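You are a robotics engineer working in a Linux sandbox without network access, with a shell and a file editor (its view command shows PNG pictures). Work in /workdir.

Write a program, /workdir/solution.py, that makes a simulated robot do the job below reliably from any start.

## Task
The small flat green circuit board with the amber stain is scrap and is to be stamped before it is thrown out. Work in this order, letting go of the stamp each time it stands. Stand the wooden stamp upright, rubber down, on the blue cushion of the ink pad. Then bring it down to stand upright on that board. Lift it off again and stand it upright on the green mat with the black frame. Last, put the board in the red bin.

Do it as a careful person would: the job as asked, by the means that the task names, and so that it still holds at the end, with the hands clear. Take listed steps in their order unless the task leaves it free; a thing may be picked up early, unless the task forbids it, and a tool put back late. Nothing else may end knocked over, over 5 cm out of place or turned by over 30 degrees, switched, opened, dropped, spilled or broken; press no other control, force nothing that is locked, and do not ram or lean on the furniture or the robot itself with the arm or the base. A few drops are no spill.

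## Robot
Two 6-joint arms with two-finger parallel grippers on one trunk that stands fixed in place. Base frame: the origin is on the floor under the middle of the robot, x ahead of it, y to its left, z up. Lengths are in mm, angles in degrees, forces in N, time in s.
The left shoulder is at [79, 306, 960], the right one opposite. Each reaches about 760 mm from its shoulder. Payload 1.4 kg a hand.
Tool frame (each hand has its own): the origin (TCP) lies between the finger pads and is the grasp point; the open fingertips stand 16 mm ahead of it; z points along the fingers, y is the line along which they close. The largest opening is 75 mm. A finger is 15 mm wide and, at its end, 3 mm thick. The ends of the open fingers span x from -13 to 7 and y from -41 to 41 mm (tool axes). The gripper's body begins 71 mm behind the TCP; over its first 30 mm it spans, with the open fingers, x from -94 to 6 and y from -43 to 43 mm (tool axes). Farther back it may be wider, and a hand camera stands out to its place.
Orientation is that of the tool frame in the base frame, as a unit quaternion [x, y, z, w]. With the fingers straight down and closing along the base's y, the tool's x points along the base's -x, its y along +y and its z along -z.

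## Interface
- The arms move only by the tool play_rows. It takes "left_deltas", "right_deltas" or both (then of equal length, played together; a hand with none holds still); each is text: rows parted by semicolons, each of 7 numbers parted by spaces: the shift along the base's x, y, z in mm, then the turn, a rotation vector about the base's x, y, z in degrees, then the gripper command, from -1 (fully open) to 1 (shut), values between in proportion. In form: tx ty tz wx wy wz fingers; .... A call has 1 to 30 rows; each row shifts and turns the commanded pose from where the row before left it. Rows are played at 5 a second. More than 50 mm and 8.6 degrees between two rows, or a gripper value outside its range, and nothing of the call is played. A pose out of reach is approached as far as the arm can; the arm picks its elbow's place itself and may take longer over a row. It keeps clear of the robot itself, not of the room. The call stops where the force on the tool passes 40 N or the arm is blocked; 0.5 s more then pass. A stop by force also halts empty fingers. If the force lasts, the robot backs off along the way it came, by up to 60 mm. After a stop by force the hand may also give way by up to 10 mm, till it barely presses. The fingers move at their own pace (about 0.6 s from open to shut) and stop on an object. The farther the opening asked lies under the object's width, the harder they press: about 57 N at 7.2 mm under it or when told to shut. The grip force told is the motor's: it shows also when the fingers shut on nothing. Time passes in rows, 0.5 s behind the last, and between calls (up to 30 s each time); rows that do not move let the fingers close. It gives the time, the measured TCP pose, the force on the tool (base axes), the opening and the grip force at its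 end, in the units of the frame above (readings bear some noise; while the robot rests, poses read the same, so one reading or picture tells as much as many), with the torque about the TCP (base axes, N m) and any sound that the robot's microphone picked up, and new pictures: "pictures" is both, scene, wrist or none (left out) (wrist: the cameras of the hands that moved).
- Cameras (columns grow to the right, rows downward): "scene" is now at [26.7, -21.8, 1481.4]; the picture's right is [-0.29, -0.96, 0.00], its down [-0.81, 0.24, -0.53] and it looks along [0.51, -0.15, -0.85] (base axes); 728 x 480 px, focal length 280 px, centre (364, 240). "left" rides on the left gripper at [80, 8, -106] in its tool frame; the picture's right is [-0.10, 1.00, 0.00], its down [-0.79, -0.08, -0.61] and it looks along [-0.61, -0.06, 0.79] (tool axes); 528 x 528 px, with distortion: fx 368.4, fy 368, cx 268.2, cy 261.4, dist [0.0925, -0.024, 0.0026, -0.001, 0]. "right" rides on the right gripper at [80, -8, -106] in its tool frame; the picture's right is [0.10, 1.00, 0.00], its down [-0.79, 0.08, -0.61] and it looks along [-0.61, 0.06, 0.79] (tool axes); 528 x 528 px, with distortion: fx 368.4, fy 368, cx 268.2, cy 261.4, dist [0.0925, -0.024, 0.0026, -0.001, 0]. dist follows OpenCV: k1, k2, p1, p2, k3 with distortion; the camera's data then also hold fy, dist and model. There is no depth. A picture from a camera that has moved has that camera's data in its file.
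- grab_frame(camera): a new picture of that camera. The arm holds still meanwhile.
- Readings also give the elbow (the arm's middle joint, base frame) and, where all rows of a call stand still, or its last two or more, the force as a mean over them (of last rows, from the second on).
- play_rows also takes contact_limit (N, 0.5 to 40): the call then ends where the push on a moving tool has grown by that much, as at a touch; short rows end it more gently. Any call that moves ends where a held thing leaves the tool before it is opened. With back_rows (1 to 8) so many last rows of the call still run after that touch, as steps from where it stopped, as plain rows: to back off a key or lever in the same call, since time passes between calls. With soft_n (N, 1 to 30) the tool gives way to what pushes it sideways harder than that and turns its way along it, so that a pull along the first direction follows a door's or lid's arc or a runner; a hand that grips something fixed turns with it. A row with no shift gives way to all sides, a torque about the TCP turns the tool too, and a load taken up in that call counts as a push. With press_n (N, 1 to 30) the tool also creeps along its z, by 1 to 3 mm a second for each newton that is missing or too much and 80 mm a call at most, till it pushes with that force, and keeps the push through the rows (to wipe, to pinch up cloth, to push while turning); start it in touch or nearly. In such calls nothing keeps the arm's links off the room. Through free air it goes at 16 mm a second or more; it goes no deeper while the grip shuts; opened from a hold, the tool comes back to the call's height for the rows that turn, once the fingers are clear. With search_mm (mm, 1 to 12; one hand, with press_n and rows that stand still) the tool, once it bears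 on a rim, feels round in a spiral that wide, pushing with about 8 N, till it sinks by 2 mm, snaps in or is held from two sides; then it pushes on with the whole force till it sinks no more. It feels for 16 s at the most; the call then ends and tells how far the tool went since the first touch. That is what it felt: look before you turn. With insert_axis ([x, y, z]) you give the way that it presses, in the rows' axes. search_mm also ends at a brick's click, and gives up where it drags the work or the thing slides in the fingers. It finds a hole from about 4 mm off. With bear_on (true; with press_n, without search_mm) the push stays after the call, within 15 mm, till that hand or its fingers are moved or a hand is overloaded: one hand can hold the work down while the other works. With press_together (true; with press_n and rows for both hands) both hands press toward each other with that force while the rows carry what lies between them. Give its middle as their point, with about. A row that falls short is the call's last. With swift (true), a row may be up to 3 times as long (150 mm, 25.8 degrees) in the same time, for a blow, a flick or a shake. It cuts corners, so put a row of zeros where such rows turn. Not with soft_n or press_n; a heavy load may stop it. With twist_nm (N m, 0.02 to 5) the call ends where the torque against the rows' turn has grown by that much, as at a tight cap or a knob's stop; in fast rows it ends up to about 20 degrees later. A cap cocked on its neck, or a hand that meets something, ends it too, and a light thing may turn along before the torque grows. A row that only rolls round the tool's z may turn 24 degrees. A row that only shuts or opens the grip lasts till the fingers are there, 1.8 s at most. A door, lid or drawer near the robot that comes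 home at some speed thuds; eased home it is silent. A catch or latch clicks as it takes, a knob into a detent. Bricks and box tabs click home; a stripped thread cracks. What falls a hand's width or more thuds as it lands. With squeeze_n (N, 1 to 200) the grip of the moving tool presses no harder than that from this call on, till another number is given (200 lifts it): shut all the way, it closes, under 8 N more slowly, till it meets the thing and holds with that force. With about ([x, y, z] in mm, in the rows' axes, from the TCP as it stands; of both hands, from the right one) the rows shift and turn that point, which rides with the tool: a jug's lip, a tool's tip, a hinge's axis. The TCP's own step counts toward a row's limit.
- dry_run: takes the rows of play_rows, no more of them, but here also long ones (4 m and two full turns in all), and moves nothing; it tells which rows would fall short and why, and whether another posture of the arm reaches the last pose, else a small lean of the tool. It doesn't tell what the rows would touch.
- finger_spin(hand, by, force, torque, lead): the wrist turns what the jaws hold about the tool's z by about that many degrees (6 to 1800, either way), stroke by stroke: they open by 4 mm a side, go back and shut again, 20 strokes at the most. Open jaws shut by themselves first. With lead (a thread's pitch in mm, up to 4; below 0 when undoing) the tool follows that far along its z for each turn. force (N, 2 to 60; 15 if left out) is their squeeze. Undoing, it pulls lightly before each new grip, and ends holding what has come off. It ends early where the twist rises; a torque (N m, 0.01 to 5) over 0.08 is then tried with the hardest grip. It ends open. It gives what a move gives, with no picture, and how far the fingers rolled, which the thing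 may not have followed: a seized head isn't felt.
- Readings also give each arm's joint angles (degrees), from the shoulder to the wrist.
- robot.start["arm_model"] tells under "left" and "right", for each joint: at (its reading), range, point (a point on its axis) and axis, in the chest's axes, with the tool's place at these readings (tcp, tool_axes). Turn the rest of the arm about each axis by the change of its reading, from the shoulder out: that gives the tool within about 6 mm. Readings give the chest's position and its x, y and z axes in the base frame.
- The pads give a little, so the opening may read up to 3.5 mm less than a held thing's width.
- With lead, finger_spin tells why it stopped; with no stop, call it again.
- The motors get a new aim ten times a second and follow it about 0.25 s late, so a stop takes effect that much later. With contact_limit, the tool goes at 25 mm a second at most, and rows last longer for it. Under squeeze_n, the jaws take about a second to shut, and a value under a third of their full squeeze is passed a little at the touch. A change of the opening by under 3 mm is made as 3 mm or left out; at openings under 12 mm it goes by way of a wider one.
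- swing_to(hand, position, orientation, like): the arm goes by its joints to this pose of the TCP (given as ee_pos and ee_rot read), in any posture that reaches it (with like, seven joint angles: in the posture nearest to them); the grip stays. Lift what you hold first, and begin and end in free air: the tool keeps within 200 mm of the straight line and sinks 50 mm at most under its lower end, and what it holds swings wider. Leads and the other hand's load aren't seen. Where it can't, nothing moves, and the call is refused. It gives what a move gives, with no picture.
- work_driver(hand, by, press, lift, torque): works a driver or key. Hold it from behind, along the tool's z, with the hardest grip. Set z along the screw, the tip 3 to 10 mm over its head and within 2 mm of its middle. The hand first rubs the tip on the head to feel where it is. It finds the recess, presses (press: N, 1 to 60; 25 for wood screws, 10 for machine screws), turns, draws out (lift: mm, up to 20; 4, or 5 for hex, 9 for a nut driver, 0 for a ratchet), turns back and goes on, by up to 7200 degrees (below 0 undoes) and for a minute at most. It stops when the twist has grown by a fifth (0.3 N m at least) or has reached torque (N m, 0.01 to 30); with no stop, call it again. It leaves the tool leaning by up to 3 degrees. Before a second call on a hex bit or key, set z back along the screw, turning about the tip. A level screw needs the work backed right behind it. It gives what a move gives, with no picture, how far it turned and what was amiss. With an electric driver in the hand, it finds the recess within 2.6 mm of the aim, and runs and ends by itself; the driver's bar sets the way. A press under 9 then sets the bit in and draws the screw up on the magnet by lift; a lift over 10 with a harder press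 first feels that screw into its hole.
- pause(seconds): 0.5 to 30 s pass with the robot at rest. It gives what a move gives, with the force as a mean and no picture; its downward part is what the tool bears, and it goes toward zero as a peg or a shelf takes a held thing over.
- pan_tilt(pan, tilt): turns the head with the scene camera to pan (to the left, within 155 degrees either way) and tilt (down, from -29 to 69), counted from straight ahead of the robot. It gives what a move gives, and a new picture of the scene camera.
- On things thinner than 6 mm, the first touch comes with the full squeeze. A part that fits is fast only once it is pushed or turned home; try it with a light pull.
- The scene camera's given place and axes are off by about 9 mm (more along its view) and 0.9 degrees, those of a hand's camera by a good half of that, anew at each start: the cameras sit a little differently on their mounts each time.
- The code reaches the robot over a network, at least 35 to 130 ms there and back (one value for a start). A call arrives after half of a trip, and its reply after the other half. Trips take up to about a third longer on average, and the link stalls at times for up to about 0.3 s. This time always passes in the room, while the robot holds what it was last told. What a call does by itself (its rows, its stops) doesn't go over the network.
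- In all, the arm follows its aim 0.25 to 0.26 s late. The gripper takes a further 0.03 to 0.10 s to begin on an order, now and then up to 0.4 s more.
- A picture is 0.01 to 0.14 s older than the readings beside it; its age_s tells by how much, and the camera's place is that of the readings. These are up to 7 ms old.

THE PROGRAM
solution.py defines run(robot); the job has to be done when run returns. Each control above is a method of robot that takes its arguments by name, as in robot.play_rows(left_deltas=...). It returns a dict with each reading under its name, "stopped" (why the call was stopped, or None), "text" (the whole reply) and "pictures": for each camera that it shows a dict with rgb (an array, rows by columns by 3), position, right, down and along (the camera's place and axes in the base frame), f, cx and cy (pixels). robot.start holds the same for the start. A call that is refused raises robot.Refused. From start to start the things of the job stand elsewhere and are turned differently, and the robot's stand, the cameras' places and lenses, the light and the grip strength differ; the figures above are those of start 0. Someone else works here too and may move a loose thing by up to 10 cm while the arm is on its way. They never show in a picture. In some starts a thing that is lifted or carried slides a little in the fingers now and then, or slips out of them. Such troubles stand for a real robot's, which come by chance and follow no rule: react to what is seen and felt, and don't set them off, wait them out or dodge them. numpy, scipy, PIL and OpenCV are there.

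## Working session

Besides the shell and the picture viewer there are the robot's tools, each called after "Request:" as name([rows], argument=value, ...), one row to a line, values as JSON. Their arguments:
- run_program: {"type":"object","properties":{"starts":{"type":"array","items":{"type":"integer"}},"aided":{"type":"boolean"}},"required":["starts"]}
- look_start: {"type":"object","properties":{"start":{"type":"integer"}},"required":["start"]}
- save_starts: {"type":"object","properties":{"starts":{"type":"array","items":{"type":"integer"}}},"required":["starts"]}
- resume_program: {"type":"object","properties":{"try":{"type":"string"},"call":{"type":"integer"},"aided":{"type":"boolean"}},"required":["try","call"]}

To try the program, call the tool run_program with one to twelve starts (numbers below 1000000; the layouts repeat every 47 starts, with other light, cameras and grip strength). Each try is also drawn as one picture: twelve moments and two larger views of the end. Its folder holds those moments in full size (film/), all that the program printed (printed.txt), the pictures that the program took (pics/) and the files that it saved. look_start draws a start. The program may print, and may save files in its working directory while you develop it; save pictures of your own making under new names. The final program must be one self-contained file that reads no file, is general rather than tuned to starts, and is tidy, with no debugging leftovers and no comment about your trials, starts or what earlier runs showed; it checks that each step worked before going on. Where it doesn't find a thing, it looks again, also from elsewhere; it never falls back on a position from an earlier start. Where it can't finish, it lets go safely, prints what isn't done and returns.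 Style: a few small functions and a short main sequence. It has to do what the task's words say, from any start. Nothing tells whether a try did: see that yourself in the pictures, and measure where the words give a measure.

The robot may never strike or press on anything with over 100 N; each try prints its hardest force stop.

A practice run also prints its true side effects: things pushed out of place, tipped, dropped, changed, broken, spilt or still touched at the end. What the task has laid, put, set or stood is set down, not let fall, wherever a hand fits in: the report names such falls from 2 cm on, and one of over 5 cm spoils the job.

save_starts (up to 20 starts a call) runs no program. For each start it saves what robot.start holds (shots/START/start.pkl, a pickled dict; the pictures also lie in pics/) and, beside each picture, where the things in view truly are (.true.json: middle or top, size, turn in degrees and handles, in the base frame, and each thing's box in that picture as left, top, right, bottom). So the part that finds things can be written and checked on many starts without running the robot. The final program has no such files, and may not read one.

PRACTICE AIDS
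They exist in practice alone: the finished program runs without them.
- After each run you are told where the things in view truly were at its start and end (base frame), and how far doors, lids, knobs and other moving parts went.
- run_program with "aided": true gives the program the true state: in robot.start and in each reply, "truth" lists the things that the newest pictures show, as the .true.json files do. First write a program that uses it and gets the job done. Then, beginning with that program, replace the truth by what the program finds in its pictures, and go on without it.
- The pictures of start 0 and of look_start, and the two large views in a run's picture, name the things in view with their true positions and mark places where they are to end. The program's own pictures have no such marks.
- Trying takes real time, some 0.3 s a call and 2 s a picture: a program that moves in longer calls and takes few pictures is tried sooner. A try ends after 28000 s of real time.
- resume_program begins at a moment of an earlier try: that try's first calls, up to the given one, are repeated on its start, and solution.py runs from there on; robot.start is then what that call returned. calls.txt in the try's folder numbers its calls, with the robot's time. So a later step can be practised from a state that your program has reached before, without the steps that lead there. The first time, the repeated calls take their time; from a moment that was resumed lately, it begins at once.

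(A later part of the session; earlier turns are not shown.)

```bash
cd /workdir && cat src/b_see.py
```

```text
# ---------------------------------------------------------------- seeing

EDGE_TRIM = 3.0
BURNT = 245  # a channel above this is overexposed


class Eye:
    """What has been learnt about a camera's pose error: a twist and a height, with their covariance."""

    def __init__(self, twist, height):
        self.error = np.zeros(4)
        self.cov = np.diag([twist, twist, twist, height]) ** 2.0

    def true(self, read, more=0.0):
        e = self.error + more
        return shift(z=e[3]) @ read @ turn(*e[:3])

    def read(self, true):
        return shift(z=-self.error[3]) @ true @ turn(*-self.error[:3])


class View:
    """A picture, white-balanced on the bench, from a camera at `mount` on a carrier read at `carrier`."""

    def __init__(self, picture, eye, carrier=None, mount=np.eye(4)):
        self.eye, self.mount, self.close = eye, mount, carrier is not None
        self.carrier = camera_pose(picture) if carrier is None else carrier
        self.K = np.array([[picture['f'], 0, picture['cx']], [0, picture.get('fy', picture['f']), picture['cy']],
                           [0, 0, 1]])
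        self.dist = np.array(picture.get('dist', np.zeros(5)), float)
        rgb = cv2.GaussianBlur(picture['rgb'].astype(np.float32), (0, 0), 0.7)
        self.rgb, self.burnt = balanced(rgb), rgb[..., 0] > BURNT
        self.hsv = cv2.cvtColor(self.rgb, cv2.COLOR_RGB2HSV)
        self.hidden = np.ones(rgb.shape[:2], bool)
        self.hidden[3:-3, 3:-3] = False

    def pose(self, more=0.0):
        return self.eye.true(self.carrier, more) @ self.mount

    def pixels(self, points):
        p = apply(inv(self.pose()), points)
        xy = p[:, :2] / p[:, 2:].clip(5)
        r2 = (xy ** 2).sum(1, keepdims=True).clip(0, 1.5)
        xy = xy * (1 + self.dist[0] * r2 + self.dist[1] * r2 ** 2)
        return xy * self.K.diagonal()[:2] + self.K[:2, 2]

    def rays(self, pixels):
        """Pixels as points on the undistorted image plane at distance 1."""
        return cv2.undistortPoints(np.reshape(pixels, (-1, 1, 2)).astype(float), self.K, self.dist)[:, 0]

    def at_height(self, pixel, z):
        T = self.pose()
        ray = T[:3, :3] @ np.r_[self.rays(pixel)[0], 1]
        return T[:3, 3] + ray * (z - T[2, 3]) / min(ray[2], -0.01)

    def draw(self, shape, T, grow=0):
        mask = np.zeros(self.hidden.shape, np.uint8)
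        for part in shape:
            hull = cv2.convexHull((self.pixels(apply(T, part)) * 8).clip(-1e5, 1e5).astype(np.int32))
            cv2.fillConvexPoly(mask, hull, 1, shift=3)
        return cv2.dilate(mask, np.ones((2 * grow + 1,) * 2)) > 0

    def coloured(self, name):
        low, high, saturation, _ = COLOURS[name]
        h, s, v = cv2.split(self.hsv)
        if name == 'stamp':  # wood looks yellower where it is shaded or overexposed; strong yellow is the stain
            high, s = np.select([v < 0.7, self.burnt & (s < 0.4)], [54, 43], high), s * (s < 0.78)
        mask = np.uint8(((h - low) % 360 < high - low) & (s > saturation) & (s * v > 0.08))
        if name == 'stamp':
            return cv2.medianBlur(mask, 3) > 0
        return cv2.morphologyEx(mask, cv2.MORPH_OPEN, np.ones((3, 3))) > 0


def balanced(rgb):
    """The picture with the bench's colour as white. Where the bench is overexposed, the greys tell that colour."""
    pale = rgb[rgb.min(2) >= 0.7 * rgb.max(2)]
    white = np.median(pale[pale.sum(1) >= 0.75 * np.percentile(pale.sum(1), 97)], 0).clip(1)
    if white.max() <= BURNT:
        return rgb / white
    greys = pale[(pale.min(1) > 30) & (pale.max(1) < BURNT - 15)]
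    tint = np.median(greys / greys[:, 1:2], 0) * np.float32((1, 1, 0.96))
    return np.where(rgb.min(2, keepdims=True) > BURNT - 10, rgb, rgb / tint * tint.mean()) / white.mean()


def camera_pose(picture):
    T = shift(*picture['position'])
    T[:3, :3] = Rotation.from_matrix(np.c_[picture['right'], picture['down'], picture['along']]).as_matrix()
    return T


def solid(name, mask):
    """The mask cleaned, and filled in. Thin things of a like colour are cut off the stamp; the others are convex."""
    mask = closed = mask.astype(np.uint8)
    if name == 'stamp':
        thin, wide = (cv2.getStructuringElement(cv2.MORPH_ELLIPSE, (2 * int(mask.sum() ** 0.5 / k) + 1,) * 2)
                      for k in (28, 7))
        mask = cv2.morphologyEx(mask, cv2.MORPH_OPEN, thin)
        closed = cv2.morphologyEx(mask, cv2.MORPH_CLOSE, wide)
    contours = cv2.findContours(closed, cv2.RETR_EXTERNAL, cv2.CHAIN_APPROX_NONE)[0]
    if contours and name != 'stamp':
        contours = [cv2.convexHull(np.vstack(contours))]
    return mask, cv2.drawContours(np.zeros(mask.shape, np.uint8), contours, -1, 1, -1)


def sharpened(view, name, p, normals):
    """Outline pixels set to a fraction of a pixel along their normals, without those where no true edge is."""
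    s = np.arange(-3, 3.6, 0.5)
    line = p[:, None] + normals[:, None] * s[:, None]
    profile = map_coordinates(view.rgb @ COLOURS[name][3], line.transpose(2, 0, 1)[::-1], order=1, mode='nearest')
    fall = (-np.diff(profile)).clip(0) ** 2
    p = p + normals * (fall @ (s[1:] - 0.25) / (fall.sum(1) + 1e-9))[:, None]
    sharpness = fall.max(1) ** 0.5
    keep = sharpness > 0.009
    if name == 'stamp':  # it doesn't end where its wood fades into ink
        ink = (abs(view.hsv[..., 0] - 285) < 45) & (np.ptp(view.rgb, axis=2) > 0.05)
        keep &= ~np.any([map_coordinates(ink, (p + out * normals).T[::-1], order=0) for out in (2, 4, 6)], 0)
        keep &= sharpness > 0.5 * np.percentile(np.r_[sharpness, 0], 75)
    return p[keep]


def outline(view, name, mask):
    """The mask filled in, and rays through its visible outline; no rays where too little of it shows."""
    mask, filled = solid(name, mask)
    if not filled.any():
        return filled > 0, None
    p = np.vstack(cv2.findContours(filled, cv2.RETR_EXTERNAL, cv2.CHAIN_APPROX_NONE)[0])[:, 0]
    p = p[(cv2.dilate(mask, np.ones((3, 3))) > view.hidden)[p[:, 1], p[:, 0]]]
    p = p[::len(p) // 200 + 1]
    smooth = cv2.GaussianBlur(filled.astype(np.float32), (0, 0), 2)
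    slopes = np.stack(np.gradient(smooth)[::-1], -1)[p[:, 1], p[:, 0]]
    p = sharpened(view, name, p, -slopes / (norm(slopes, axis=1, keepdims=True) + 1e-9))
    return filled > 0, view.rays(p) if len(p) >= 20 else None


def outline_gaps(shape, T, rays):
    """How far outside of the shape's silhouette each ray passes; T is the shape's pose from the camera."""
    gaps = []
    for part in shape:
        p = apply(T, part)
        p = p[:, :2] / p[:, 2:].clip(5)
        hull = p[cv2.convexHull(p.astype(np.float32), returnPoints=False)[:, 0]]
        side = np.roll(hull, -1, 0) - hull
        n = side[:, ::-1] * (1, -1) / (norm(side, axis=1, keepdims=True) + 1e-12)
        gaps.append((rays @ n.T - (hull * n).sum(1)).max(1))
    return np.min(gaps, 0)


def bare_faces(T):
    """The stamp's long side that a camera sees, and its rubber if that shows too; T is its pose from the camera."""
    _, y, z, _ = inv(T)[:, 3]
    return [LABEL * (1, np.sign(y), 1), RUBBER][:1 + (z < 0)]


def fit(view, name, rays, start, spread, learn=False, first=(0, 0, 0), rough=0.2):
    """The pose near `start` whose silhouette follows the rays, its cost, and what it teaches about the camera."""
    root = np.linalg.cholesky(inv(view.eye.cov)).T
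    focal, fixed = view.K[0, 0], inv(view.pose())
    x = np.r_[first, np.zeros(7 if learn else 3)]
    pivot = KNOB if name == 'stamp' else np.eye(4)

    def pose(x):
        return nudged(start @ pivot, x[:6]) @ inv(pivot)

    def residuals(x, soft, weight):
        T = (inv(view.pose(x[6:])) if learn else fixed) @ pose(x)
        gaps = outline_gaps(SHAPES[name], T, rays)
        if name == 'stamp':
            for other in (np.minimum(gaps, outline_gaps([BLOCK], T, rays)),
                          *(outline_gaps([face], T, rays) for face in bare_faces(T))):
                gaps = np.where(abs(other) < abs(gaps), other, gaps)
        gaps = np.sign(gaps) * soft * np.sqrt(np.log1p((gaps * focal / soft) ** 2) * weight / len(rays))
        if not learn:
            return np.r_[gaps, x / spread]
        # No picture shows the camera's twist about the vertical, so that is held near zero.
        return np.r_[gaps, x[:6] / spread, root @ x[6:], view.carrier[2, :3] @ (view.eye.error + x[6:])[:3] / 2.5]

    for stage in ((rough * focal * norm(rays.std(0)) + 3, 2), (3, 10), (1, 40)):
        result = least_squares(residuals, x, args=stage, x_scale=3.0, max_nfev=30, ftol=1e-4)
        x = result.x
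    lesson = (x[6:], inv(result.jac.T @ result.jac)[6:, 6:]) if learn else (0.0, view.eye.cov)
    return pose(x), result.cost, lesson


def overlap(view, name, T, mask):
    """How well the thing's silhouette and the mask agree. The stamp's label may be any colour; its rubber is dark."""
    model, shown = view.draw(SHAPES[name], T), ~view.hidden
    if name == 'stamp':
        label, *rubber = (view.draw([face], T) for face in bare_faces(inv(view.pose()) @ T))
        mask = mask | label & model & (view.hsv[..., 2] > 0.5)
        for face in rubber:
            model, mask = model | face, mask & ~face | face & (view.hsv[..., 2] < 0.5)
    return (model & mask & shown).sum() / max(((model | mask) & shown).sum(), 1)


def patches(view, name, height, near, within):
    """Masks of the thing's colour that may be the thing, each with the spot on the bench where it lies."""
    size = np.ptp(np.vstack(SHAPES[name]), axis=0)
    _, labels, stats, centres = cv2.connectedComponentsWithStats(view.coloured(name).astype(np.uint8))
    spots = {i: view.at_height(centres[i], height + size[2] / 2) for i in np.argsort(-stats[:, 4])
             if i and stats[i, 4] >= 12}
    spots = {i: spot for i, spot in spots.items() if (abs(spot[:2] - near) < within).all()}
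    while spots:
        first, spot = next(iter(spots.items()))
        group = [i for i in spots if norm(spots[i] - spot) < 0.6 * size.max() + 35]
        spots = {i: s for i, s in spots.items() if i not in group}
        full = (view.draw(SHAPES[name], shift(*spot[:2], height)) & ~view.hidden).sum()
        for mask in (np.isin(labels, group), labels == first)[:len(group)]:  # the smaller ones may not belong
            if 0.2 * full < mask.sum() < 2.2 * full:
                yield mask, view.at_height(np.argwhere(mask).mean(0)[::-1], height + size[2] / 2)


def trial_poses(view, name, mask, spot, height):
    """The likeliest ways in which the thing may rest with its middle over the spot."""
    middle = np.vstack(SHAPES[name])[:, 2].max() * 0.45
    for rest in (np.eye(4), TOPPLED)[:1 + (name == 'stamp')]:
        yaws = np.arange(0, 360 if name == 'bin' or rest is TOPPLED else 180, 20)
        poses = shift(*spot[:2], height) @ turn(z=yaws) @ shift(*-rest[:2, 2] * middle) @ rest
        yield from sorted(poses, key=lambda T: -overlap(view, name, T, mask))[:len(poses) // 4]


def find(view, name, guess=None, height=BENCH):
    """The pose of a thing at rest, anywhere on the bench or near the guess; None where it isn't seen."""
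    near, within = ((595, 0), (305, 720)) if guess is None else (guess[:2, 3], 220)
    spread = np.array([60, 60, 5, 3, 3, 60] if name == 'stamp' else [60, 60, 0.5, 0.2, 0.2, 60])
    found = []
    for mask, spot in patches(view, name, height, near, within):
        mask, rays = outline(view, name, mask)
        if rays is None:
            continue
        starts = [*trial_poses(view, name, mask, spot, height), *[guess] * (guess is not None)]
        fits = [fit(view, name, rays, start, spread, view.close and name != 'stamp') for start in starts]
        T, _, lesson = min(fits, key=lambda f: f[1] + lean_of(f[0]) / 18
                           + (0 if guess is None else distance(f[0], guess) / 15))
        score = overlap(view, name, view.pose() @ inv(view.pose(lesson[0])) @ T, mask)
        found.append((score - 0.13 * toppled(T), T, lesson))  # other things pass more easily for a toppled stamp
    score, T, lesson = max(found, key=lambda f: f[0], default=(0, None, None))
    if score < (0.75 if view.close and name != 'stamp' else 0.55):
        return None
    view.eye.error, view.eye.cov = view.eye.error + lesson[0], lesson[1]
    if guess is not None and name in SURFACES and (T[:3, 0] @ guess[:3, 0]) < 0:
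        T = T @ turn(z=180)
    return T


def offset(view, name, T, mask):
    """The shift that gives the thing's silhouette about the middle and the size of the mask."""
    model = view.draw(SHAPES[name], T) & ~view.hidden
    depth = apply(inv(view.pose()) @ T, np.vstack(SHAPES[name]))[:, 2].mean()
    old, new = (np.r_[view.rays(np.argwhere(m).mean(0)[::-1])[0], 1] * depth for m in (model, mask & ~view.hidden))
    return view.pose()[:3, :3] @ (new * np.clip(model.sum() / mask.sum(), 0.6, 1.6) ** 0.5 - old)


def track(view, name, guess, spread):
    """The pose of a thing that should be within `spread` of the guess; None where it isn't."""
    coloured, expected = view.coloured(name) & ~view.hidden, view.draw(SHAPES[name], guess, int(view.K[0, 0] / 25))
    labels = cv2.connectedComponents(coloured.astype(np.uint8))[1]
    hits = np.bincount(labels[coloured & expected], minlength=1)
    if hits.max() < 20 or (expected & ~view.hidden).sum() < 20:
        return None
    whole, found = np.isin(labels, np.flatnonzero(hits > 0.03 * hits.max())), [(0.55, None)]
    filled = solid(name, whole)[1] > 0
    for patch, handicap in ((whole, 0), (whole & expected, 0.03)):  # the background may be of a like colour
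        mask, rays = outline(view, name, patch)
        if rays is not None:
            fits = [fit(view, name, rays, guess, np.array(spread), first=first, rough=rough)
                    for first, rough in product(((0, 0, 0), offset(view, name, guess, mask)), (0, 0.2))]
            T = min(fits, key=lambda f: f[1])[0]
            around = view.draw(SHAPES[name], T, int(view.K[0, 0] / 15))
            found.append((overlap(view, name, T, filled & around) - handicap, T))
    return max(found, key=lambda f: f[0])[1]


def bare_bench(view):
    """Where the picture shows the pale top of the bench."""
    bare = (view.hsv[..., 1] < 0.17) & (view.hsv[..., 2] > 0.62)
    return cv2.morphologyEx(bare.astype(np.uint8), cv2.MORPH_CLOSE, np.ones((3, 3))) > 0


def sample(view, image, x, y):
    """The image's values at these places on the bench; nan where they are out of sight."""
    points = np.stack(np.broadcast_arrays(x, y, BENCH), -1)
    pixels = view.pixels(points.reshape(-1, 3))
    values = map_coordinates(np.where(view.hidden, np.nan, image), pixels.T[::-1], order=1, cval=np.nan)
    return values.reshape(points.shape[:-1])


def front_edge(view, xs, ys):
    """The x of the bench's front edge, at those of the ys where bare bench is seen to begin behind its dark trim."""
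    light = sample(view, view.hsv[..., 2], xs, ys[:, None])
    bare = sample(view, bare_bench(view), xs, ys[:, None]) > 0.5
    begins = np.array([bare[:, i + 2:i + 14].all(1) & (light[:, i - 8:i - 2] < 0.55).any(1) & ~bare[:, i - 2]
                       for i in range(8, len(xs) - 14)]).T
    edges = np.full(len(ys), np.nan)
    for row in np.flatnonzero(begins.any(1)):
        i = begins[row].argmax() + 8
        edges[row] = xs[i - 2 + np.nan_to_num(np.diff(light[row, i - 2:i + 8])).argmax()] - EDGE_TRIM
    return edges[np.isfinite(edges)]


def camera_mount(views):
    """A hand camera's true place on its gripper, from where the two dark fingertips show in its pictures."""
    view, tips = views[0], np.array([(4.5, -39, 16), (4.5, 39, 16)])
    dark = np.all([(v.hsv[..., 2] < 0.55) & (np.ptp(v.rgb, axis=2) < 0.12) for v in views], 0)
    seen = []
    for u, v in view.pixels(apply(view.eye.true(view.carrier), tips)).astype(int):
        labels = cv2.connectedComponents(dark[v - 35:v + 35, u - 35:u + 35].astype(np.uint8))[1]
        rows, columns = np.nonzero(labels == np.bincount(labels[-1], minlength=2)[1:].argmax() + 1)
        if len(rows) == 0 or rows.min() == 0:
            return None
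        seen.append((u - 35 + columns[rows < rows.min() + 4].mean(), v - 35 + rows.min()))

    def gaps(d):
        p = apply(inv(shift(*d) @ view.mount), tips)
        return np.r_[(p[:, :2] / p[:, 2:] - view.rays(seen)).ravel() * view.K[0, 0], d / 6]

    result = least_squares(gaps, np.zeros(3))
    return shift(*result.x) @ view.mount if result.cost < 6 else None
```

```bash
cd /workdir && mkdir -p src_v10 && cp src/*.py src_v10/ && cp src_v9/b_see.py src_v10/b_see.py && cp solution.py src_v10/solution_final.py.txt && cat build.sh && ls runs | tail -12 && cat runs/053_start2046/printed.txt && cat src/e_board.py
```

```text
#!/bin/bash
cd /workdir
cat src/a_geom.py src/b_see.py src/c_arm.py src/d_stamp.py src/e_board.py src/f_run.py > solution.py
[ "$1" = final ] || cat src/z_debug.py >> solution.py
[ -f "src/y_$1.py" ] && cat src/y_$1.py >> solution.py
python -c "import ast;ast.parse(open('solution.py').read())"
052_start2036
052_start2037
053_start2038
053_start2039
053_start2040
053_start2041
053_start2042
053_start2043
053_start2044
053_start2045
053_start2046
053_start2047
Setback: the right arm stopped: out of reach.
Done.
# ---------------------------------------------------------------- the board

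BOARD = box(range(-80, 81, 20), range(-50, 51, 25), (2.4,))
INSET = 16  # the grip lies this far inside both edges of a corner
FAR = 120  # from farther behind the bench's edge, the board is first slid only part of the way
PITCH = 20  # the hand points down by this much to pick the board up
TIPS = shift(-3, 0, -16)  # from a spot between the fingertips to the TCP
# The board is larger than the bin's floor. It goes in aslant, low corner first, into a corner at the bin's front (-1)
# or back (1): distance from the end wall and from the side wall, pitch and roll; on entering, and when seated.
SLANTS = {-1: ((24, 22, 20, 25), (3, 0, 16, 18.5)), 1: ((32, 22, 14.5, 31), (13, 0, 11.5, 24))}


def board_grips():
    """Ways to pinch a corner, as the corner's signs, the heading of the fingers and the hand's roll."""
    return [((sx, sy), np.degrees(np.arctan2(-sy * np.sin(a), -sx * np.cos(a))), roll)
            for sx, sy, a, roll in product((-1, 1), (-1, 1), np.radians(range(-10, 101, 10)), (-90, 90))]


def grip_spot(grip):
    """The pinched spot in the board's frame, its x along the fingers."""
    (sx, sy), heading, _ = grip
    return shift(sx * (80 - INSET), sy * (50 - INSET), 3.2) @ turn(z=heading)


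def scoop_poses(grip):
    """Tool poses in the board's frame: before the corner, with a finger under it, and with it raised and pinched."""
    spot, hand = grip_spot(grip), aim(0, 90 - PITCH) @ turn(z=grip[2])
    length = apply(inv(spot), BOARD)[:, 0].max()
    return spot @ shift([-45, 11, 11], 0, [18, 16, length * np.sin(np.radians(PITCH)) + 8]) @ hand


def held_board(grip):
    """The pinched board's pose in the tool frame."""
    return inv(grip_spot(grip) @ aim(0, 90) @ turn(z=grip[2]))


def bin_poses(corner, end):
    """Poses of a board held by this corner, in the bin's frame: over the bin, entered, and seated."""
    flip = -end * corner[0]
    side = -flip * corner[1]
    poses = [shift(end * (75.5 - dx), side * (47 - dy), 3) @ turn(y=end * pitch) @ turn(x=-side * roll)
             @ turn(z=90 - 90 * flip) @ shift(80 * corner[0], 50 * corner[1], -2.4)
             for dx, dy, pitch, roll in SLANTS[end]]
    return np.array([shift(z=60) @ poses[0], *poses])


def bin_risk(job, arm, frame, corner, held):
    """The risk of putting the board in, toward either end of the bin."""
    tools = frame @ np.array([bin_poses(corner, end) for end in SLANTS]) @ inv(held)
    ease = np.minimum(arm.ease(tools).min(1), arm.ease(tools[:, -1] @ shift(z=-30)))
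    return risk(ease, 5) + risk(job.ground.clearance(tools, GRIPPER).min(1) + 25, 8)


def scoop_risk(job, arm, boards, grip):
    """The risk of picking the board up with this grip, for each of the board's poses."""
    tools = boards[:, None] @ scoop_poses(grip)
    points = apply(tools[:, 1], HAND)
    gap = job.ground.edge - np.where(points[..., 2] < BENCH + 5, points[..., 0], 0).max(-1)
    room = job.ground.clearance(tools, GRIPPER).min(1)
    return risk(arm.ease(tools).min(1), 5) + risk(gap - 3, 4) + risk(room, 8) + job.staleness(tools[:, 1])


def plan_board(job, arm, board, slack):
    """The grip for picking the board up where it lies, or else (None, where to slide it to gain more than `slack`)."""
    edge = job.ground.edge
    x, dy, dyaw = grid(range(26, 48, 4), range(-150, 151, 30), range(-60, 61, 10))
    goals = shift(edge + x, board[1, 3] + dy, BENCH) @ turn(z=yaw_of(board) + dyaw)
    stops = shift(x=30 * (board[0, 3] > edge + FAR)) @ goals
    sweep = np.array([[*nudged(board, np.outer(step(board, stop), (0.35, 0.7, 1))), goal]
                      for stop, goal in zip(stops, goals)])
    bumps = np.mean([job.ground.clearance(sweep, [point]) < -9 for point in BOARD], (0, 2))
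    slide = (risk(x - 20.0, 4) + abs(dy) / 600 + abs(dyaw) / 200 + 3 * bumps ** 0.5 + 10 * bumps
             + risk(0.5 * distance(goals, board) + 3 - abs(dyaw), 4))
    boards, grips = np.array([board, *goals]), board_grips()
    costs = np.array([scoop_risk(job, arm, boards, grip)
                      + bin_risk(job, arm, job.things['bin'], grip[0], held_board(grip)).min()
                      for grip in grips])
    best = (costs[:, 1:].min(0) + slide).argmin()
    if costs[:, 0].min() < min(costs[:, 1 + best].min() + slide[best] + slack, 1.5):
        return grips[costs[:, 0].argmin()], None
    if costs[:, 1 + best].min() > 2:
        raise Trouble('no grip takes the board to the bin')
    return None, stops[best]


def plan_slide(job, board, goal):
    """The arm, and its hand's pose in the board's frame, for sliding the board with both fingertips."""
    x, y, azimuth, tilt = grid((-25, 0, 25), (-15, 0, 15), range(-90, 91, 10), range(10, 36, 5))
    hands = shift(x, y, 4) @ aim(azimuth - yaw_of(board), tilt) @ TIPS
    tools = nudged(board, np.outer(step(board, goal), np.linspace(0, 1, 5)))[:, None] @ hands
    on_board = ((80, 50) - abs(apply(hands, FINGERS[:4])[..., :2])).min((1, 2))
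    on_bench = apply(tools, FINGERS[:4])[..., 0].min((0, 2)) - job.ground.edge
    cost = (risk(on_board, 4) + risk(on_bench - 5, 6) + risk(job.ground.clearance(tools, GRIPPER).min(0), 8)
            + tilt / 150 + np.hypot(x, y) / 80)
    costs = np.array([cost + risk(arm.ease(np.array([*tools, shift(z=45) @ tools[0]])).min(0), 5)
                      + 0.2 * (arm.name == 'left') for arm in job.arms])
    side, best = np.unravel_index(costs.argmin(), costs.shape)
    return job.arms[side], hands[best]


def slide_board(job, board, goal):
    """Presses both fingertips on the board and draws it to the goal. Gives the board's pose after that."""
    arm, hand = plan_slide(job, board, goal)
    job.park(but=arm)
    arm.travel(shift(z=45) @ board @ hand, job.ground)
    arm.settle(shift(z=30) @ board @ hand)
    seen = find(arm.look(), 'board', board)
    if not agree(seen, board, 35):
        raise Trouble('the board is not where it was')
    if distance(seen, board) > 12:
        arm.settle(shift(z=25) @ seen @ hand)
    arm.touch_down(seen @ hand, 9)
    start = arm.pose()
    goal = shift(max(0, (seen - board)[0, 3]), (seen - board)[1, 3]) @ goal @ inv(seen) @ start
    for _ in range(6):
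        miss = step(arm.pose(), goal) * (1, 1, 0, 0, 0, 1)
        if norm(miss[:2]) > 6 or abs(miss[0]) > 3:
            arm.follow(arm.line(nudged(arm.command, miss)), 14)
    arm.relax()
    moved = arm.pose() @ inv(start) @ board
    arm.move(shift(z=45) @ arm.pose())
    return shift(*moved[:2, 3], BENCH) @ turn(z=yaw_of(moved))


def measure_edge(job, arm):
    """Finds the board with the hand's camera and, once it lies near, the bench's edge in the same view."""
    for board, view in islice(job.sightings(arm, 'board'), 3):
        edges = front_edge(view, job.ground.edge + np.arange(-55, 75, 0.7), board[1, 3] + np.arange(-170, 170, 2))
        if len(edges) >= 8:
            job.ground.edge = np.median(edges)
        if len(edges) >= 8 or board[0, 3] > job.ground.edge + FAR:
            return


def bring_to_edge(job, arm):
    """Slides the board till a corner juts out over the bench's edge. Gives the grip for that corner."""
    for slack in (0.3, 0.3, 0.4, 0.6, 0.9, 1.5):
        measure_edge(job, arm)
        board = job.things['board']
        grip, goal = plan_board(job, arm, board, slack)
        if grip is not None:
            return grip
        job.things['board'] = slide_board(job, board, goal)
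    raise Trouble('the board does not come to the edge')


def board_past_arm(job, arm, guess, spread):
    """The board's pose as the head's camera shows it; the guess itself where the arm hides nearly all of it."""
    view = job.head_view()
    view.hidden |= view.draw([arm.forearm()], np.eye(4))
    return guess if view.hidden[view.draw(SHAPES['board'], guess)].mean() > 0.8 else track(view, 'board', guess, spread)


def board_in_hand(job, arm, held, gap):
    """The board's pose in the tool frame: it may have slid between the pads.

    `gap` is the shift from where the head's camera shows things nearby to where the arm finds them.
    """
    expected = inv(gap) @ arm.pose() @ held
    seen = board_past_arm(job, arm, expected, (25, 25, 5, 3, 3, 20))
    if not agree(seen, expected, 45, 45) or arm.width() > 8:
        raise Trouble('the board is not in the hand')
    slid = step(np.eye(4), inv(arm.pose()) @ gap @ seen @ inv(held))
    beyond_noise = 1 - 4 / max(4, norm(slid[[0, 2]]))
    held = shift(*slid[:3] * (1, 0, 1) * beyond_noise) @ turn(y=slid[4]) @ held
    arm.load = apply(held, BOARD)
    return held


def scoop_board(job, arm, grip):
    """Brings a finger under the jutting corner, raises the corner to the slant of the hand and pinches it."""
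    before, tools = job.things['board'], scoop_poses(grip)
    job.tried.append(before @ tools[1])
    _, front, under, raised = job.approach(arm, 'board', lambda _: np.array([shift(z=45) @ tools[0], *tools]))
    board = front @ inv(tools[0])
    job.ground.edge += board[0, 3] - before[0, 3]
    arm.settle(front)
    seen = board_past_arm(job, arm, before, (25, 25, 0.5, 0.2, 0.2, 8))
    if not agree(board, before, 50, 15) or not agree(seen, board, 45, 15):
        raise Trouble('the board is not where it was')
    way = [arm.command]
    arm.settle(under, 12)
    way.append(arm.command)
    rise = arm.line(nudged(arm.eye.read(raised), arm.bias))[20::20]
    arm.play(rise, np.linspace(OPEN, 0, len(rise)))
    arm.grip(0)
    arm.way_back = [arm.command, *way[::-1]]
    arm.move(shift(z=45) @ raised, 15)
    return board_in_hand(job, arm, held_board(grip), shift(*(board - seen)[:2, 3]))


def seat_board(job, arm, corner, held):
    """Brings the board over the bin by sight, lowers it by feel, slides it home, lets go and backs out."""
    def tools(frame):
        return bin_poses(corner, list(SLANTS)[bin_risk(job, arm, frame, corner, held).argmin()]) @ inv(held)

    over, entered, seated = job.approach(arm, 'bin', tools)
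    arm.settle(shift(z=-20) @ over)
    height = arm.touch_down(entered, 5)
    arm.move(shift(z=height + 7) @ seated, 8)
    arm.touch_down(shift(z=height - 8) @ seated, 5)
    arm.relax()
    arm.grip(16)
    arm.move(arm.pose() @ shift(z=-60), 10)


def board_in_bin(job):
    """Whether the head's camera shows the board's green amid the red of the bin."""
    job.park()
    view = job.head_view()
    around = 'bin' in job.things and view.draw(SHAPES['bin'], job.things['bin'], 25)
    red, green = view.coloured('bin') & around, view.coloured('board') & around
    if red.sum() < 40:
        return False
    inside = solid('bin', red)[1] > 0
    return (green & inside).sum() > max(0.15 * inside.sum(), 0.4 * green.sum())


def bin_board(job):
    """Gets the board off the bench by way of the bench's edge, and puts it in the bin."""
    arm = job.arms[1]
    if board_in_bin(job):
        return
    job.survey('board', 'bin')
    if not arm.calibrated:
        job.calibrate(arm)
    next(job.sightings(arm, 'bin'))
    grip = bring_to_edge(job, arm)
    held = scoop_board(job, arm, grip)
    seat_board(job, arm, grip[0], held)
    if not board_in_bin(job):
        raise Trouble('the board is not in the bin')
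```

```bash
cd /workdir && cat src/c_arm.py && cat src/f_run.py
```

```text
# ---------------------------------------------------------------- moving

class Ground:
    """How high things stand on the bench, judged from where the head's camera sees it bare."""
    XS, YS = np.arange(2.5, 1000, 5), np.arange(-897.5, 900, 5)

    def __init__(self, view, things):
        edges = front_edge(view, np.arange(230, 520, 1.5), np.arange(-400.0, 400, 10))
        if len(edges) < 10:
            raise Trouble('the edge of the bench is not seen')
        self.edge, self.stamp = np.percentile(edges, 30), None
        heights = np.where(bare_bench(view), 0.0, 45.0)
        for name, height in (('cushion', 17), ('mat', 10), ('board', 5), ('stamp', 0)):
            if name in things:
                shape = [box((-58, 58), (-112, 112), (0, 16))] if name == 'cushion' else SHAPES[name]
                heights[view.draw(shape, things[name], 4) & (heights > 0)] = height
        heights = np.nan_to_num(sample(view, heights, self.XS[:, None], self.YS), nan=45)
        heights[self.XS < self.edge + 12] = 0
        self.heights = cv2.dilate(cv2.erode(heights, np.ones((3, 3))), np.ones((7, 7)))

    def clearance(self, poses, points):
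        """How far the lowest of the points stays above whatever is under it, for each pose."""
        x, y, z = np.moveaxis(apply(poses, points), -1, 0)
        top = self.heights[(x / 5).astype(int).clip(0, len(self.XS) - 1),
                           ((y + 900) / 5).astype(int).clip(0, len(self.YS) - 1)]
        top = BENCH + np.where(x < self.edge - 6, -60, top)
        if self.stamp is not None:
            near = np.hypot(x - self.stamp[0, 3], y - self.stamp[1, 3]) < 45
            top = np.where(near, self.stamp[2, 3] + 80, top)
        return (z - top).min(-1)


JOINT_RANGES = np.array([(-140, 140), (-88, 118), (22, 175), (-88, 88), (-88, 88), (-118, 118)])
WRIST_TO_TCP = shift(44, 0, 166.2)
FINGERS = np.vstack([box((-4, 6), (-41, 41), (16,)), box((-28, 7), (-47, 47), (-15,))])
GRIPPER = np.vstack([box((-94, -44, 8), (-52, 0, 52), (-60, -110, -170)), box((70, 98), (-20, 20), (-104, -128))])
HAND = np.vstack([FINGERS, GRIPPER])
BALL = lathe((0, -1), (0.7, -0.7), (1, 0), (0.7, 0.7), (0, 1))
ALONG = np.linspace(0, 1, 241)  # a route is a pose for each of these fractions of the way


class Arm:
    """One arm. Poses are true ones, as far as its camera has told; `read` and `command` are the motors' own."""

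    def __init__(self, robot, name):
        self.robot, self.name, self.reply = robot, name, robot.start
        self.side = 1 if name == 'left' else -1
        self.shoulder = shift(60, 300 * self.side, 960)
        self.command, self.bias = self.read(), np.zeros(6)
        self.eye, self.mount = Eye(2.5, 6), inv(self.read()) @ camera_pose(robot.start['pictures'][name])
        self.opening, self.calibrated, self.last_look = OPEN, False, self.joints(self.read())
        self.load, self.way_back = np.zeros((0, 3)), []

    def read(self):
        T = shift(*self.reply[self.name + '_ee_pos'])
        T[:3, :3] = Rotation.from_quat(self.reply[self.name + '_ee_rot']).as_matrix()
        return T

    def pose(self):
        return self.eye.true(self.read())

    def width(self):
        return self.reply[self.name + '_grip_width']

    def forearm(self):
        """A convex shape round the elbow and the wrist, in the base frame."""
        wrist = (self.read() @ inv(WRIST_TO_TCP))[:3, 3]
        return np.vstack([self.reply[self.name + '_elbow'] + 105 * BALL, wrist + 75 * BALL])

    def forward(self, joints):
        q = np.moveaxis(joints, -1, 0)
        return (self.shoulder @ turn(z=q[0]) @ shift(x=20) @ turn(y=q[1]) @ shift(z=264) @ turn(y=q[2])
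                @ shift(-60, 0, 245) @ turn(y=q[3]) @ shift(z=74) @ turn(x=q[4]) @ turn(z=q[5]) @ WRIST_TO_TCP)

    def joints(self, poses):
        """Joint angles for the poses; beyond reach the elbow's angle runs on out of its range."""
        wrist = inv(self.shoulder) @ poses @ inv(WRIST_TO_TCP)
        yaw = np.arctan2(wrist[..., 1, 3], wrist[..., 0, 3])
        M = turn(z=-np.degrees(yaw)) @ wrist
        pitch = (np.arctan2(M[..., 0, 2], M[..., 2, 2]) + np.pi / 4) % (2 * np.pi) - np.pi / 4
        r, z = M[..., 0, 3] - 20 - 74 * np.sin(pitch), M[..., 2, 3] - 74 * np.cos(pitch)
        upper, fore, offset = 264, np.hypot(60, 245), np.arctan2(60, 245)
        cosine = (r * r + z * z - upper ** 2 - fore ** 2) / (2 * upper * fore)
        bend = np.arccos(cosine.clip(-1, 1)) - (cosine - 1).clip(0)
        lean = np.arctan2(r, z) - np.arctan2(fore * np.sin(bend), upper + fore * np.cos(bend))
        return np.degrees(np.stack([yaw, lean, bend + offset, pitch - lean - bend - offset,
                                    np.arcsin(-M[..., 1, 2].clip(-1, 1)), np.arctan2(M[..., 1, 0], M[..., 1, 1])], -1))

    def body_room(self, poses):
        """How far the hand's camera and the gripper stay from the two shoulders, their beam and the head's post."""
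        x, y, z = np.moveaxis(apply(poses, [(88, 0, -108), (-48, 0, -109)]), -1, 0)
        y = y * self.side
        return np.min([norm([x - 60, y - 300, (z - 970).clip(0)], axis=0) - (88, 120),
                       np.hypot(x - 60, y + 300) - 150,
                       np.hypot((x - 150).clip(0), (z - 870).clip(0)) - (8, 72),
                       np.hypot(x, y) - (45, 100)], (0, -1))

    def ease(self, poses):
        """The least room that any joint has left at these poses; 1.5 mm from the robot's body count as a degree."""
        poses = self.eye.read(poses)
        q = self.joints(poses)
        room = np.minimum(q - JOINT_RANGES[:, 0], JOINT_RANGES[:, 1] - q)
        return np.minimum((room * (1, 1, 0.5, 1, 1, 1)).min(-1), self.body_room(poses) / 1.5)

    def within_reach(self, commands):
        """The commanded poses, each drawn in as far as the joints' ranges need; the elbow stays a little bent."""
        q = self.joints(commands)
        q = q + np.outer((30 - q[:, 2]).clip(0), (0, -0.5, 1, -0.5, 0, 0))
        return self.forward(q.clip(*(JOINT_RANGES + (1, -1)).T))

    def rows(self, commands, openings):
        """The argument that takes the hand from its present command through these ones."""
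        rows = [(*step(a, b), 1 - 2 * opening / OPEN)
                for a, b, opening in zip([self.command, *commands], commands, openings)]
        return {self.name + '_deltas': ';'.join(' '.join(f'{v:.3f}' for v in row) for row in rows)}

    def reaches(self, route):
        """Whether the robot itself finds the route in reach."""
        rows = self.rows(self.within_reach(route[8::8]), repeat(self.opening))
        return 'short' not in self.robot.dry_run(**rows)['text']

    def play(self, commands, openings=None):
        """Plays commanded poses as rows, and one more that stands still."""
        openings = [self.opening] * len(commands) if openings is None else list(openings)
        commands, openings, self.opening = [*commands, commands[-1]], openings + openings[-1:], openings[-1]
        for first in range(0, len(commands), 30):
            self.reply = self.robot.play_rows(**self.rows(commands[first:first + 30], openings[first:]))
            self.command = commands[first:first + 30][-1]
            if self.reply['stopped'] or 'out of reach' in self.reply['text']:
                self.command, self.bias = self.read(), np.zeros(6)
                if 'left the tool' in self.reply['text'] + str(self.reply['stopped']):
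                    self.way_back = []
                raise Trouble(f"the {self.name} arm stopped: {self.reply['stopped'] or 'out of reach'}")

    def follow(self, route, pace):
        """Follows closely spaced commanded poses, starting and ending gently, by `pace` mm a row at the most."""
        route = self.within_reach(route)
        turns = Rotation.from_matrix(route[1:, :3, :3] @ route[:-1, :3, :3].transpose(0, 2, 1)).magnitude()
        length = np.cumsum(np.maximum(norm(np.diff(route[:, :3, 3], axis=0), axis=1), 340 * turns))
        t = np.linspace(0, 1, int(1.5 * length[-1] / pace) + 2)[1:]
        self.play([*route[1 + np.searchsorted(length, length[-1] * (3 - 2 * t[:-1]) * t[:-1] ** 2)], route[-1]])

    def line(self, command):
        return nudged(self.command, np.outer(step(self.command, command), ALONG))

    def move(self, goal, pace=25):
        """Goes straight to a pose nearby."""
        self.follow(self.line(nudged(self.eye.read(goal), self.bias)), pace)

    def settle(self, goal, pace=25):
        """Goes straight to a pose nearby, and makes up for the sag and friction of the joints."""
        for _ in range(4):
            self.move(goal, pace)
            miss = step(self.read(), self.eye.read(goal))
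            if norm(miss[:3]) < 2 and norm(miss[3:]) < 1:
                return
            self.bias = (self.bias + 0.9 * miss).clip((-15, -15, -20, -4, -4, -4), (15, 15, 20, 4, 4, 4))

    def routes(self, goal):
        """Ways to a pose, the low and straight ones first, then those that go joint by joint."""
        line = self.line(self.eye.read(goal))
        arch = np.minimum(1, 6 * np.minimum(ALONG, 1 - ALONG))
        joints = np.linspace(self.joints(line[0]), self.joints(line[-1]), len(line))
        return ([shift(z=lift * arch) @ line for lift in (0, 15, 30, 50, 80)]
                + [self.forward(joints - np.outer(arch, (0, lift, stretch, 0, 0, 0)))
                   for stretch, lift in product((0, 15), (0, 3, 6, 10, 15, 22))])

    def fault(self, route, ground):
        """How much a route lacks in room over the ground and in the joints' ranges, beyond what its ends do."""
        poses = self.eye.true(route)
        ease, room = self.ease(poses), ground.clearance(poses, np.vstack([HAND, self.load]))
        strain = min(1, ease[0], ease[-1]) - 0.1 - ease.min()
        jump = abs(np.diff(self.joints(route), axis=0)).max() > 4
        lack = np.minimum(room[0] + 100 * ALONG, room[-1] + 100 * (1 - ALONG)).clip(max=24) - 3 - room
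        return max(0, lack.max()) + 10 * max(0, strain) + 1000 * jump

    def travel(self, goal, ground):
        """Goes to a pose by the lowest way that clears the ground."""
        self.bias, routes = np.zeros(6), self.routes(goal)
        faults = np.array([self.fault(route, ground) for route in routes])
        for i in np.argsort(faults, kind='stable'):
            if faults[i] < faults.min() + 20 and self.reaches(routes[i]):
                return self.follow(routes[i], 38)
        raise Trouble(f'the {self.name} arm finds no way')

    def touch_down(self, goal, push=8):
        """Lowers the hand to about `goal`, till it is held up `push` mm above its command. Gives the height there."""
        self.move(shift(z=10) @ goal, 10)
        free = np.clip(self.read()[2, 3] - self.command[2, 3], 2, 5)  # friction alone holds it up that much
        for height in range(2, -64, -4):
            before = self.read()[2, 3]
            self.move(shift(z=height) @ goal, 6)
            if self.read()[2, 3] - self.command[2, 3] > free + push and before - self.read()[2, 3] < 2:
                return self.pose()[2, 3] - goal[2, 3]
        raise Trouble('nothing was felt under the hand')

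    def relax(self):
        """Stops pushing: the command comes back to where the hand is."""
        self.bias = np.zeros(6)
        self.follow(self.line(self.read()), 10)

    def grip(self, opening):
        self.play([self.command] * 6, np.interp(range(6), (-1, 3), (self.width(), opening)))
        if opening:
            self.load, self.way_back = np.zeros((0, 3)), []

    def let_go(self, ground):
        """Puts what the hand holds back where it was taken from, opens the hand and draws it back and up."""
        way = []
        with suppress(Trouble):
            if self.way_back:
                self.travel(shift(z=30) @ self.eye.true(self.way_back[0]), ground)
                self.follow(self.line(self.way_back[0]), 8)
                way = self.way_back[1:]
        self.grip(OPEN)
        if way or self.read()[2, 3] < BENCH + 100:
            with suppress(Trouble):
                for command in way or [shift(z=15) @ self.command @ shift(z=-60)]:
                    self.follow(self.line(command), 15)
            self.follow(self.line(shift(z=40) @ self.command), 15)

    def look(self, at_load=False):
        """A view from the hand's camera. The more the posture has changed, the less its known error is trusted."""
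        picture = self.robot.grab_frame(camera=self.name)['pictures'][self.name]
        change, self.last_look = norm(self.joints(self.read()) - self.last_look), self.joints(self.read())
        self.eye.cov = self.eye.cov + np.diag((0.3 + change / 40) * np.array([1, 1, 1, 4])) ** 2
        view = View(picture, self.eye, self.read(), self.mount)
        view.hidden |= view.draw(hand_shape(self.width()), self.pose(), 7 if self.calibrated else 16)
        if len(self.load) and not at_load:
            view.hidden |= view.draw([self.load], self.pose(), 10)
        return view

    def parked(self):
        return shift(190, 530 * self.side, 1080) @ aim(60 * self.side, 30)


def viewpoints(arm, ground, spot):
    """Poses from which the hand's camera looks down on a spot on the bench: the easiest first, each unlike the last."""
    azimuth, tilt, away = grid(range(-120, 121, 10), range(0, 61, 5), (125, 145, 170))
    poses = shift(*spot[:2], BENCH) @ aim(azimuth, tilt) @ shift(x=15, z=-away)
    straight = np.degrees(np.arctan2(*(spot[:2] - arm.shoulder[:2, 3])[::-1]))
    cost = (risk(arm.ease(poses) - 4, 3) + risk(ground.clearance(poses, HAND) - 25, 6)
            + tilt / 150 + abs(azimuth - straight) / 600 + abs(away - 145) / 400)
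    while cost.min() < 1.2:
        best = cost.argmin()
        yield poses[best]
        cost[abs(azimuth - azimuth[best]) < 25] = np.inf


def vantage(arm, ground, pose, points):
    """A pose near the given one and of the same bearing, from which the hand's camera has the points in plain view."""
    x, y, z = grid(range(-120, 121, 20), range(-120, 121, 20), (0, 25, 50))
    poses = shift(x, y, z) @ pose
    p = apply(inv(poses @ arm.mount), points)
    rays = p[..., :2] / p[..., 2:].clip(5)
    beyond = (abs(rays - (0, -0.15)) - (0.62, 0.47)).max(-1).clip(0).mean(-1)
    blinds = hand_shape(arm.width()) + [arm.load] * (len(arm.load) > 0)
    hidden = (outline_gaps(blinds, inv(arm.mount), rays.reshape(-1, 2)) < 0.05).reshape(len(poses), -1).mean(-1)
    return poses[(risk(arm.ease(poses) - 2, 3) + risk(ground.clearance(poses, np.vstack([HAND, arm.load])) - 22, 6)
                  + 6 * beyond + 2 * hidden + norm([x, y, z], axis=0) / 400).argmin()]


class Job:
    """The robot, and what it last saw of the bench."""

    def __init__(self, robot):
        self.robot, self.things, self.ground, self.head_offset = robot, {}, None, np.zeros(3)
        self.arms, self.tried = (Arm(robot, 'left'), Arm(robot, 'right')), []

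    def staleness(self, tools):
        """A cost for grips that are turned much like those with which the present step has already failed."""
        return 0.1 * sum((tools[..., :3, :3] * T[:3, :3]).sum((-1, -2)) > 2.8 for T in self.tried) ** 2

    def park(self, but=None):
        for arm in self.arms:
            if self.ground is None:
                arm.move(shift(*arm.pose()[:2, 3], max(1000, arm.pose()[2, 3])) @ aim(0, 5))
                arm.follow(arm.forward(np.linspace(arm.joints(arm.command), arm.joints(arm.parked()), 241)), 38)
            elif arm is not but and norm(step(arm.pose(), arm.parked())) > 40:
                arm.travel(arm.parked(), self.ground)

    def let_go(self):
        for arm in self.arms:
            with suppress(Exception):
                arm.let_go(self.ground)

    def head_view(self, pan=0, tilt=53):
        picture = self.robot.pan_tilt(pan=pan, tilt=tilt)['pictures']['scene']
        return View({**picture, 'position': picture['position'] + self.head_offset}, Eye(0.1, 0.1))

    def views(self):
        """Views of the bench: from the head, turned this way and that, and then from the hands, held high."""
        for pan, tilt in ((0, 53), (25, 50), (-25, 50), (0, 62), (0, 42)):
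            yield self.head_view(pan, tilt)
        for arm, y in product(self.arms, (450, 120)):
            self.park(but=arm)
            arm.travel(shift(self.ground.edge + 30, y * arm.side, BENCH + 140) @ aim(0, 20), self.ground)
            yield arm.look()

    def survey(self, *needed):
        """Moves the arms out of the way and finds the things, looking from elsewhere while one is missing."""
        self.park()
        self.things = {}
        for count, view in enumerate(self.views()):
            self.find_all(view)
            if count == 0:
                self.ground = Ground(view, self.things)
            self.ground.stamp = self.things.get('stamp')
            if all(name in self.things for name in needed):
                return self.park()
        raise Trouble('not seen: ' + ', '.join(name for name in needed if name not in self.things))

    def find_all(self, view):
        """Adds the things that are still missing. The stamp may hide a part of any, and the board one of the bin."""
        stamp, border = find(view, 'stamp'), view.hidden.copy()
        if stamp is not None:
            view.hidden |= view.draw([*SHAPES['stamp'], BLOCK], stamp, 2)
        for name in ('cushion', 'board', 'mat', 'bin'):
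            if name == 'bin':
                view.hidden |= binary_dilation(view.coloured('board'), iterations=2)
            if name not in self.things and (T := find(view, name)) is not None:
                self.things[name] = T
        view.hidden = border
        if stamp is not None and 'stamp' not in self.things:
            if lean_of(stamp) < 15:
                upright = shift(*stamp[:2, 3], self.height_at(stamp)) @ turn(z=yaw_of(stamp))
                seen = track(view, 'stamp', upright, (30, 30, 1, 0.5, 0.5, 20))
                stamp = upright if seen is None else seen
            self.things['stamp'] = stamp

    def height_at(self, T):
        """The height of the surface under a pose."""
        for name, (length, width, height) in SURFACES.items():
            if name in self.things and (abs((inv(self.things[name]) @ T)[:2, 3]) < (length + 15, width + 15)).all():
                return BENCH + height
        return BENCH

    def sightings(self, arm, name):
        """Finds a thing with a hand's camera, from one side after another. Gives its pose and the view each time."""
        self.park(but=arm)
        seen = None
        for pose in viewpoints(arm, self.ground, self.things[name][:3, 3]):
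            arm.travel(pose, self.ground)
            view = arm.look()
            if (T := find(view, name, self.things[name])) is not None:
                self.things[name] = seen = T
                yield T, view
        if seen is None:
            raise Trouble(f'the {arm.name} hand does not see the {name}')

    def approach(self, arm, name, choose):
        """Brings the hand by sight to the first of the poses that choose(thing) gives in the thing's frame.

        The arm's error changes with its posture, so the thing is found anew with the hand turned as it will work:
        first from where it shows whole, then from the first pose. Gives the poses in the base frame.
        """
        for count in range(4):
            before = self.things[name]
            tools, corners = choose(before), apply(before, np.vstack(SHAPES[name]))
            points = (corners[:, None] + corners).reshape(-1, 3) / 2
            arm.travel(vantage(arm, self.ground, before @ tools[0], points), self.ground)
            far = find(arm.look(), name, before)
            if far is None:
                raise Trouble(f'the {name} is not where it was')
            self.things[name] = far
            if agree(far, before, 50, 15):
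                arm.travel(far @ tools[0], self.ground)
                near = track(arm.look(), name, far, (6, 6, 4, 1, 1, 2))
                if agree(near, far, 20):
                    return near @ tools
                if count and agree(far, before, 8):
                    return far @ tools
        raise Trouble(f'the {name} keeps moving')

    def calibrate(self, arm):
        """Learns where the hand's camera sits and how the hand truly leans, from a few looks at a flat thing.

        Gives that thing's name and the poses at which it was seen.
        """
        name = min(('cushion', 'board'), key=lambda n: distance(self.things[n], arm.shoulder) + 100 * (n != 'board')
                   if n in self.things else np.inf)
        views = []
        for pose in viewpoints(arm, self.ground, self.things[name][:3, 3]):
            arm.travel(pose, self.ground)
            views.append(arm.look())
            if len(views) >= 3 and (mount := camera_mount(views)) is not None:
                arm.mount, arm.calibrated = mount, True
                break
        for view in views:
            view.mount = arm.mount
        return name, [T for view in views if (T := find(view, name, self.things[name])) is not None]

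    def align(self):
        """Corrects the place of the head's camera, so that it shows things where the left hand's camera does."""
        self.survey('cushion', 'board')
        before, (name, seen) = self.things, self.calibrate(self.arms[0])
        self.survey(name)
        if not seen or not agree(self.things[name], before[name], 12):
            raise Trouble(f'the {name} is not where it was')
        self.head_offset[:2] += np.median(seen - before[name], 0)[:2, 3]


# ---------------------------------------------------------------- the job

def attempt(job, action, *args):
    """Tries a step a few times, with empty hands and a new look each time. Tells whether it was done."""
    job.tried = []
    for _ in range(6):
        try:
            action(job, *args)
            return True
        except Exception as trouble:
            print(f'Setback: {trouble}.')
            job.let_go()
    return False


def run(robot):
    job = Job(robot)
    steps = [(f'stand the stamp on the {name}', stand_stamp, name) for name in ('cushion', 'board', 'mat')]
    steps += [('put the board in the bin', bin_board), ('leave the stamp on the mat', leave_stamp)]
    attempt(job, Job.align)
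    while steps and attempt(job, *steps[0][1:]):
        steps.pop(0)
    attempt(job, Job.park)
    print('Not done: ' + '; '.join(step[0] for step in steps) + '.' if steps else 'Done.')
```

```bash
cd /workdir && ls runs/053_start2046 && ls runs/053_start2046/pics | grep png | tr '\n' ' ' && grep -n "" runs/053_start2046/calls.txt | sed -n 210,245p | cut -c1-260
```

```text
calls.txt
film
film.png
pics
printed.txt
solution.py
000_left.png 000_right.png 000_scene.png 007_scene.png 012_left.png 015_left.png 019_left.png 023_scene.png 024_scene.png 028_left.png 030_left.png 034_left.png 039_left.png 043_left.png 047_left.png 050_left.png 053_left.png 068_scene.png 069_scene.png 073_left.png 076_left.png 079_left.png 083_left.png 089_left.png 092_left.png 095_left.png 101_left.png 119_scene.png 120_scene.png 124_right.png 127_right.png 130_right.png 134_right.png 136_right.png 139_right.png 141_right.png 145_right.png 152_right.png 167_scene.png 168_scene.png 169_scene.png 172_right.png 176_right.png 180_right.png 193_right.png 198_right.png 210_right.png 214_right.png 217_right.png 228_scene.png 229_scene.png 232_right.png 235_right.png 239_right.png 242_right.png 246_scene.png 252_scene.png 255_right.png 258_right.png 283_scene.png 284_scene.png 210:210 347.5 s grab_frame
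211:211 349.2 s play_rows
212:212 350.1 s play_rows
213:213 351.1 s play_rows
214:214 352.1 s pan_tilt
215:215 354.9 s play_rows
216:216 355.8 s play_rows
217:217 359.0 s play_rows
218:218 360.9 s play_rows
219:219 362.7 s play_rows
220:220 363.7 s pan_tilt
221:221 364.4 s dry_run
222:222 368.5 s play_rows
223:223 368.6 s grab_frame
224:224 369.5 s dry_run
225:225 371.6 s play_rows
226:226 371.7 s grab_frame
227:227 373.0 s play_rows
228:228 373.9 s play_rows
229:229 374.9 s play_rows
230:230 376.6 s play_rows
231:231 378.0 s play_rows
232:232 378.9 s play_rows
233:233 379.9 s play_rows
234:234 381.0 s play_rows
235:235 382.0 s play_rows
236:236 383.1 s play_rows
237:237 384.1 s play_rows
238:238 385.2 s play_rows
239:239 386.4 s play_rows
240:240 388.9 s play_rows
241:241 389.9 s play_rows
242:242 391.1 s play_rows
243:243 392.2 s play_rows
244:244 394.4 s play_rows
245:245 396.9 s play_rows
```

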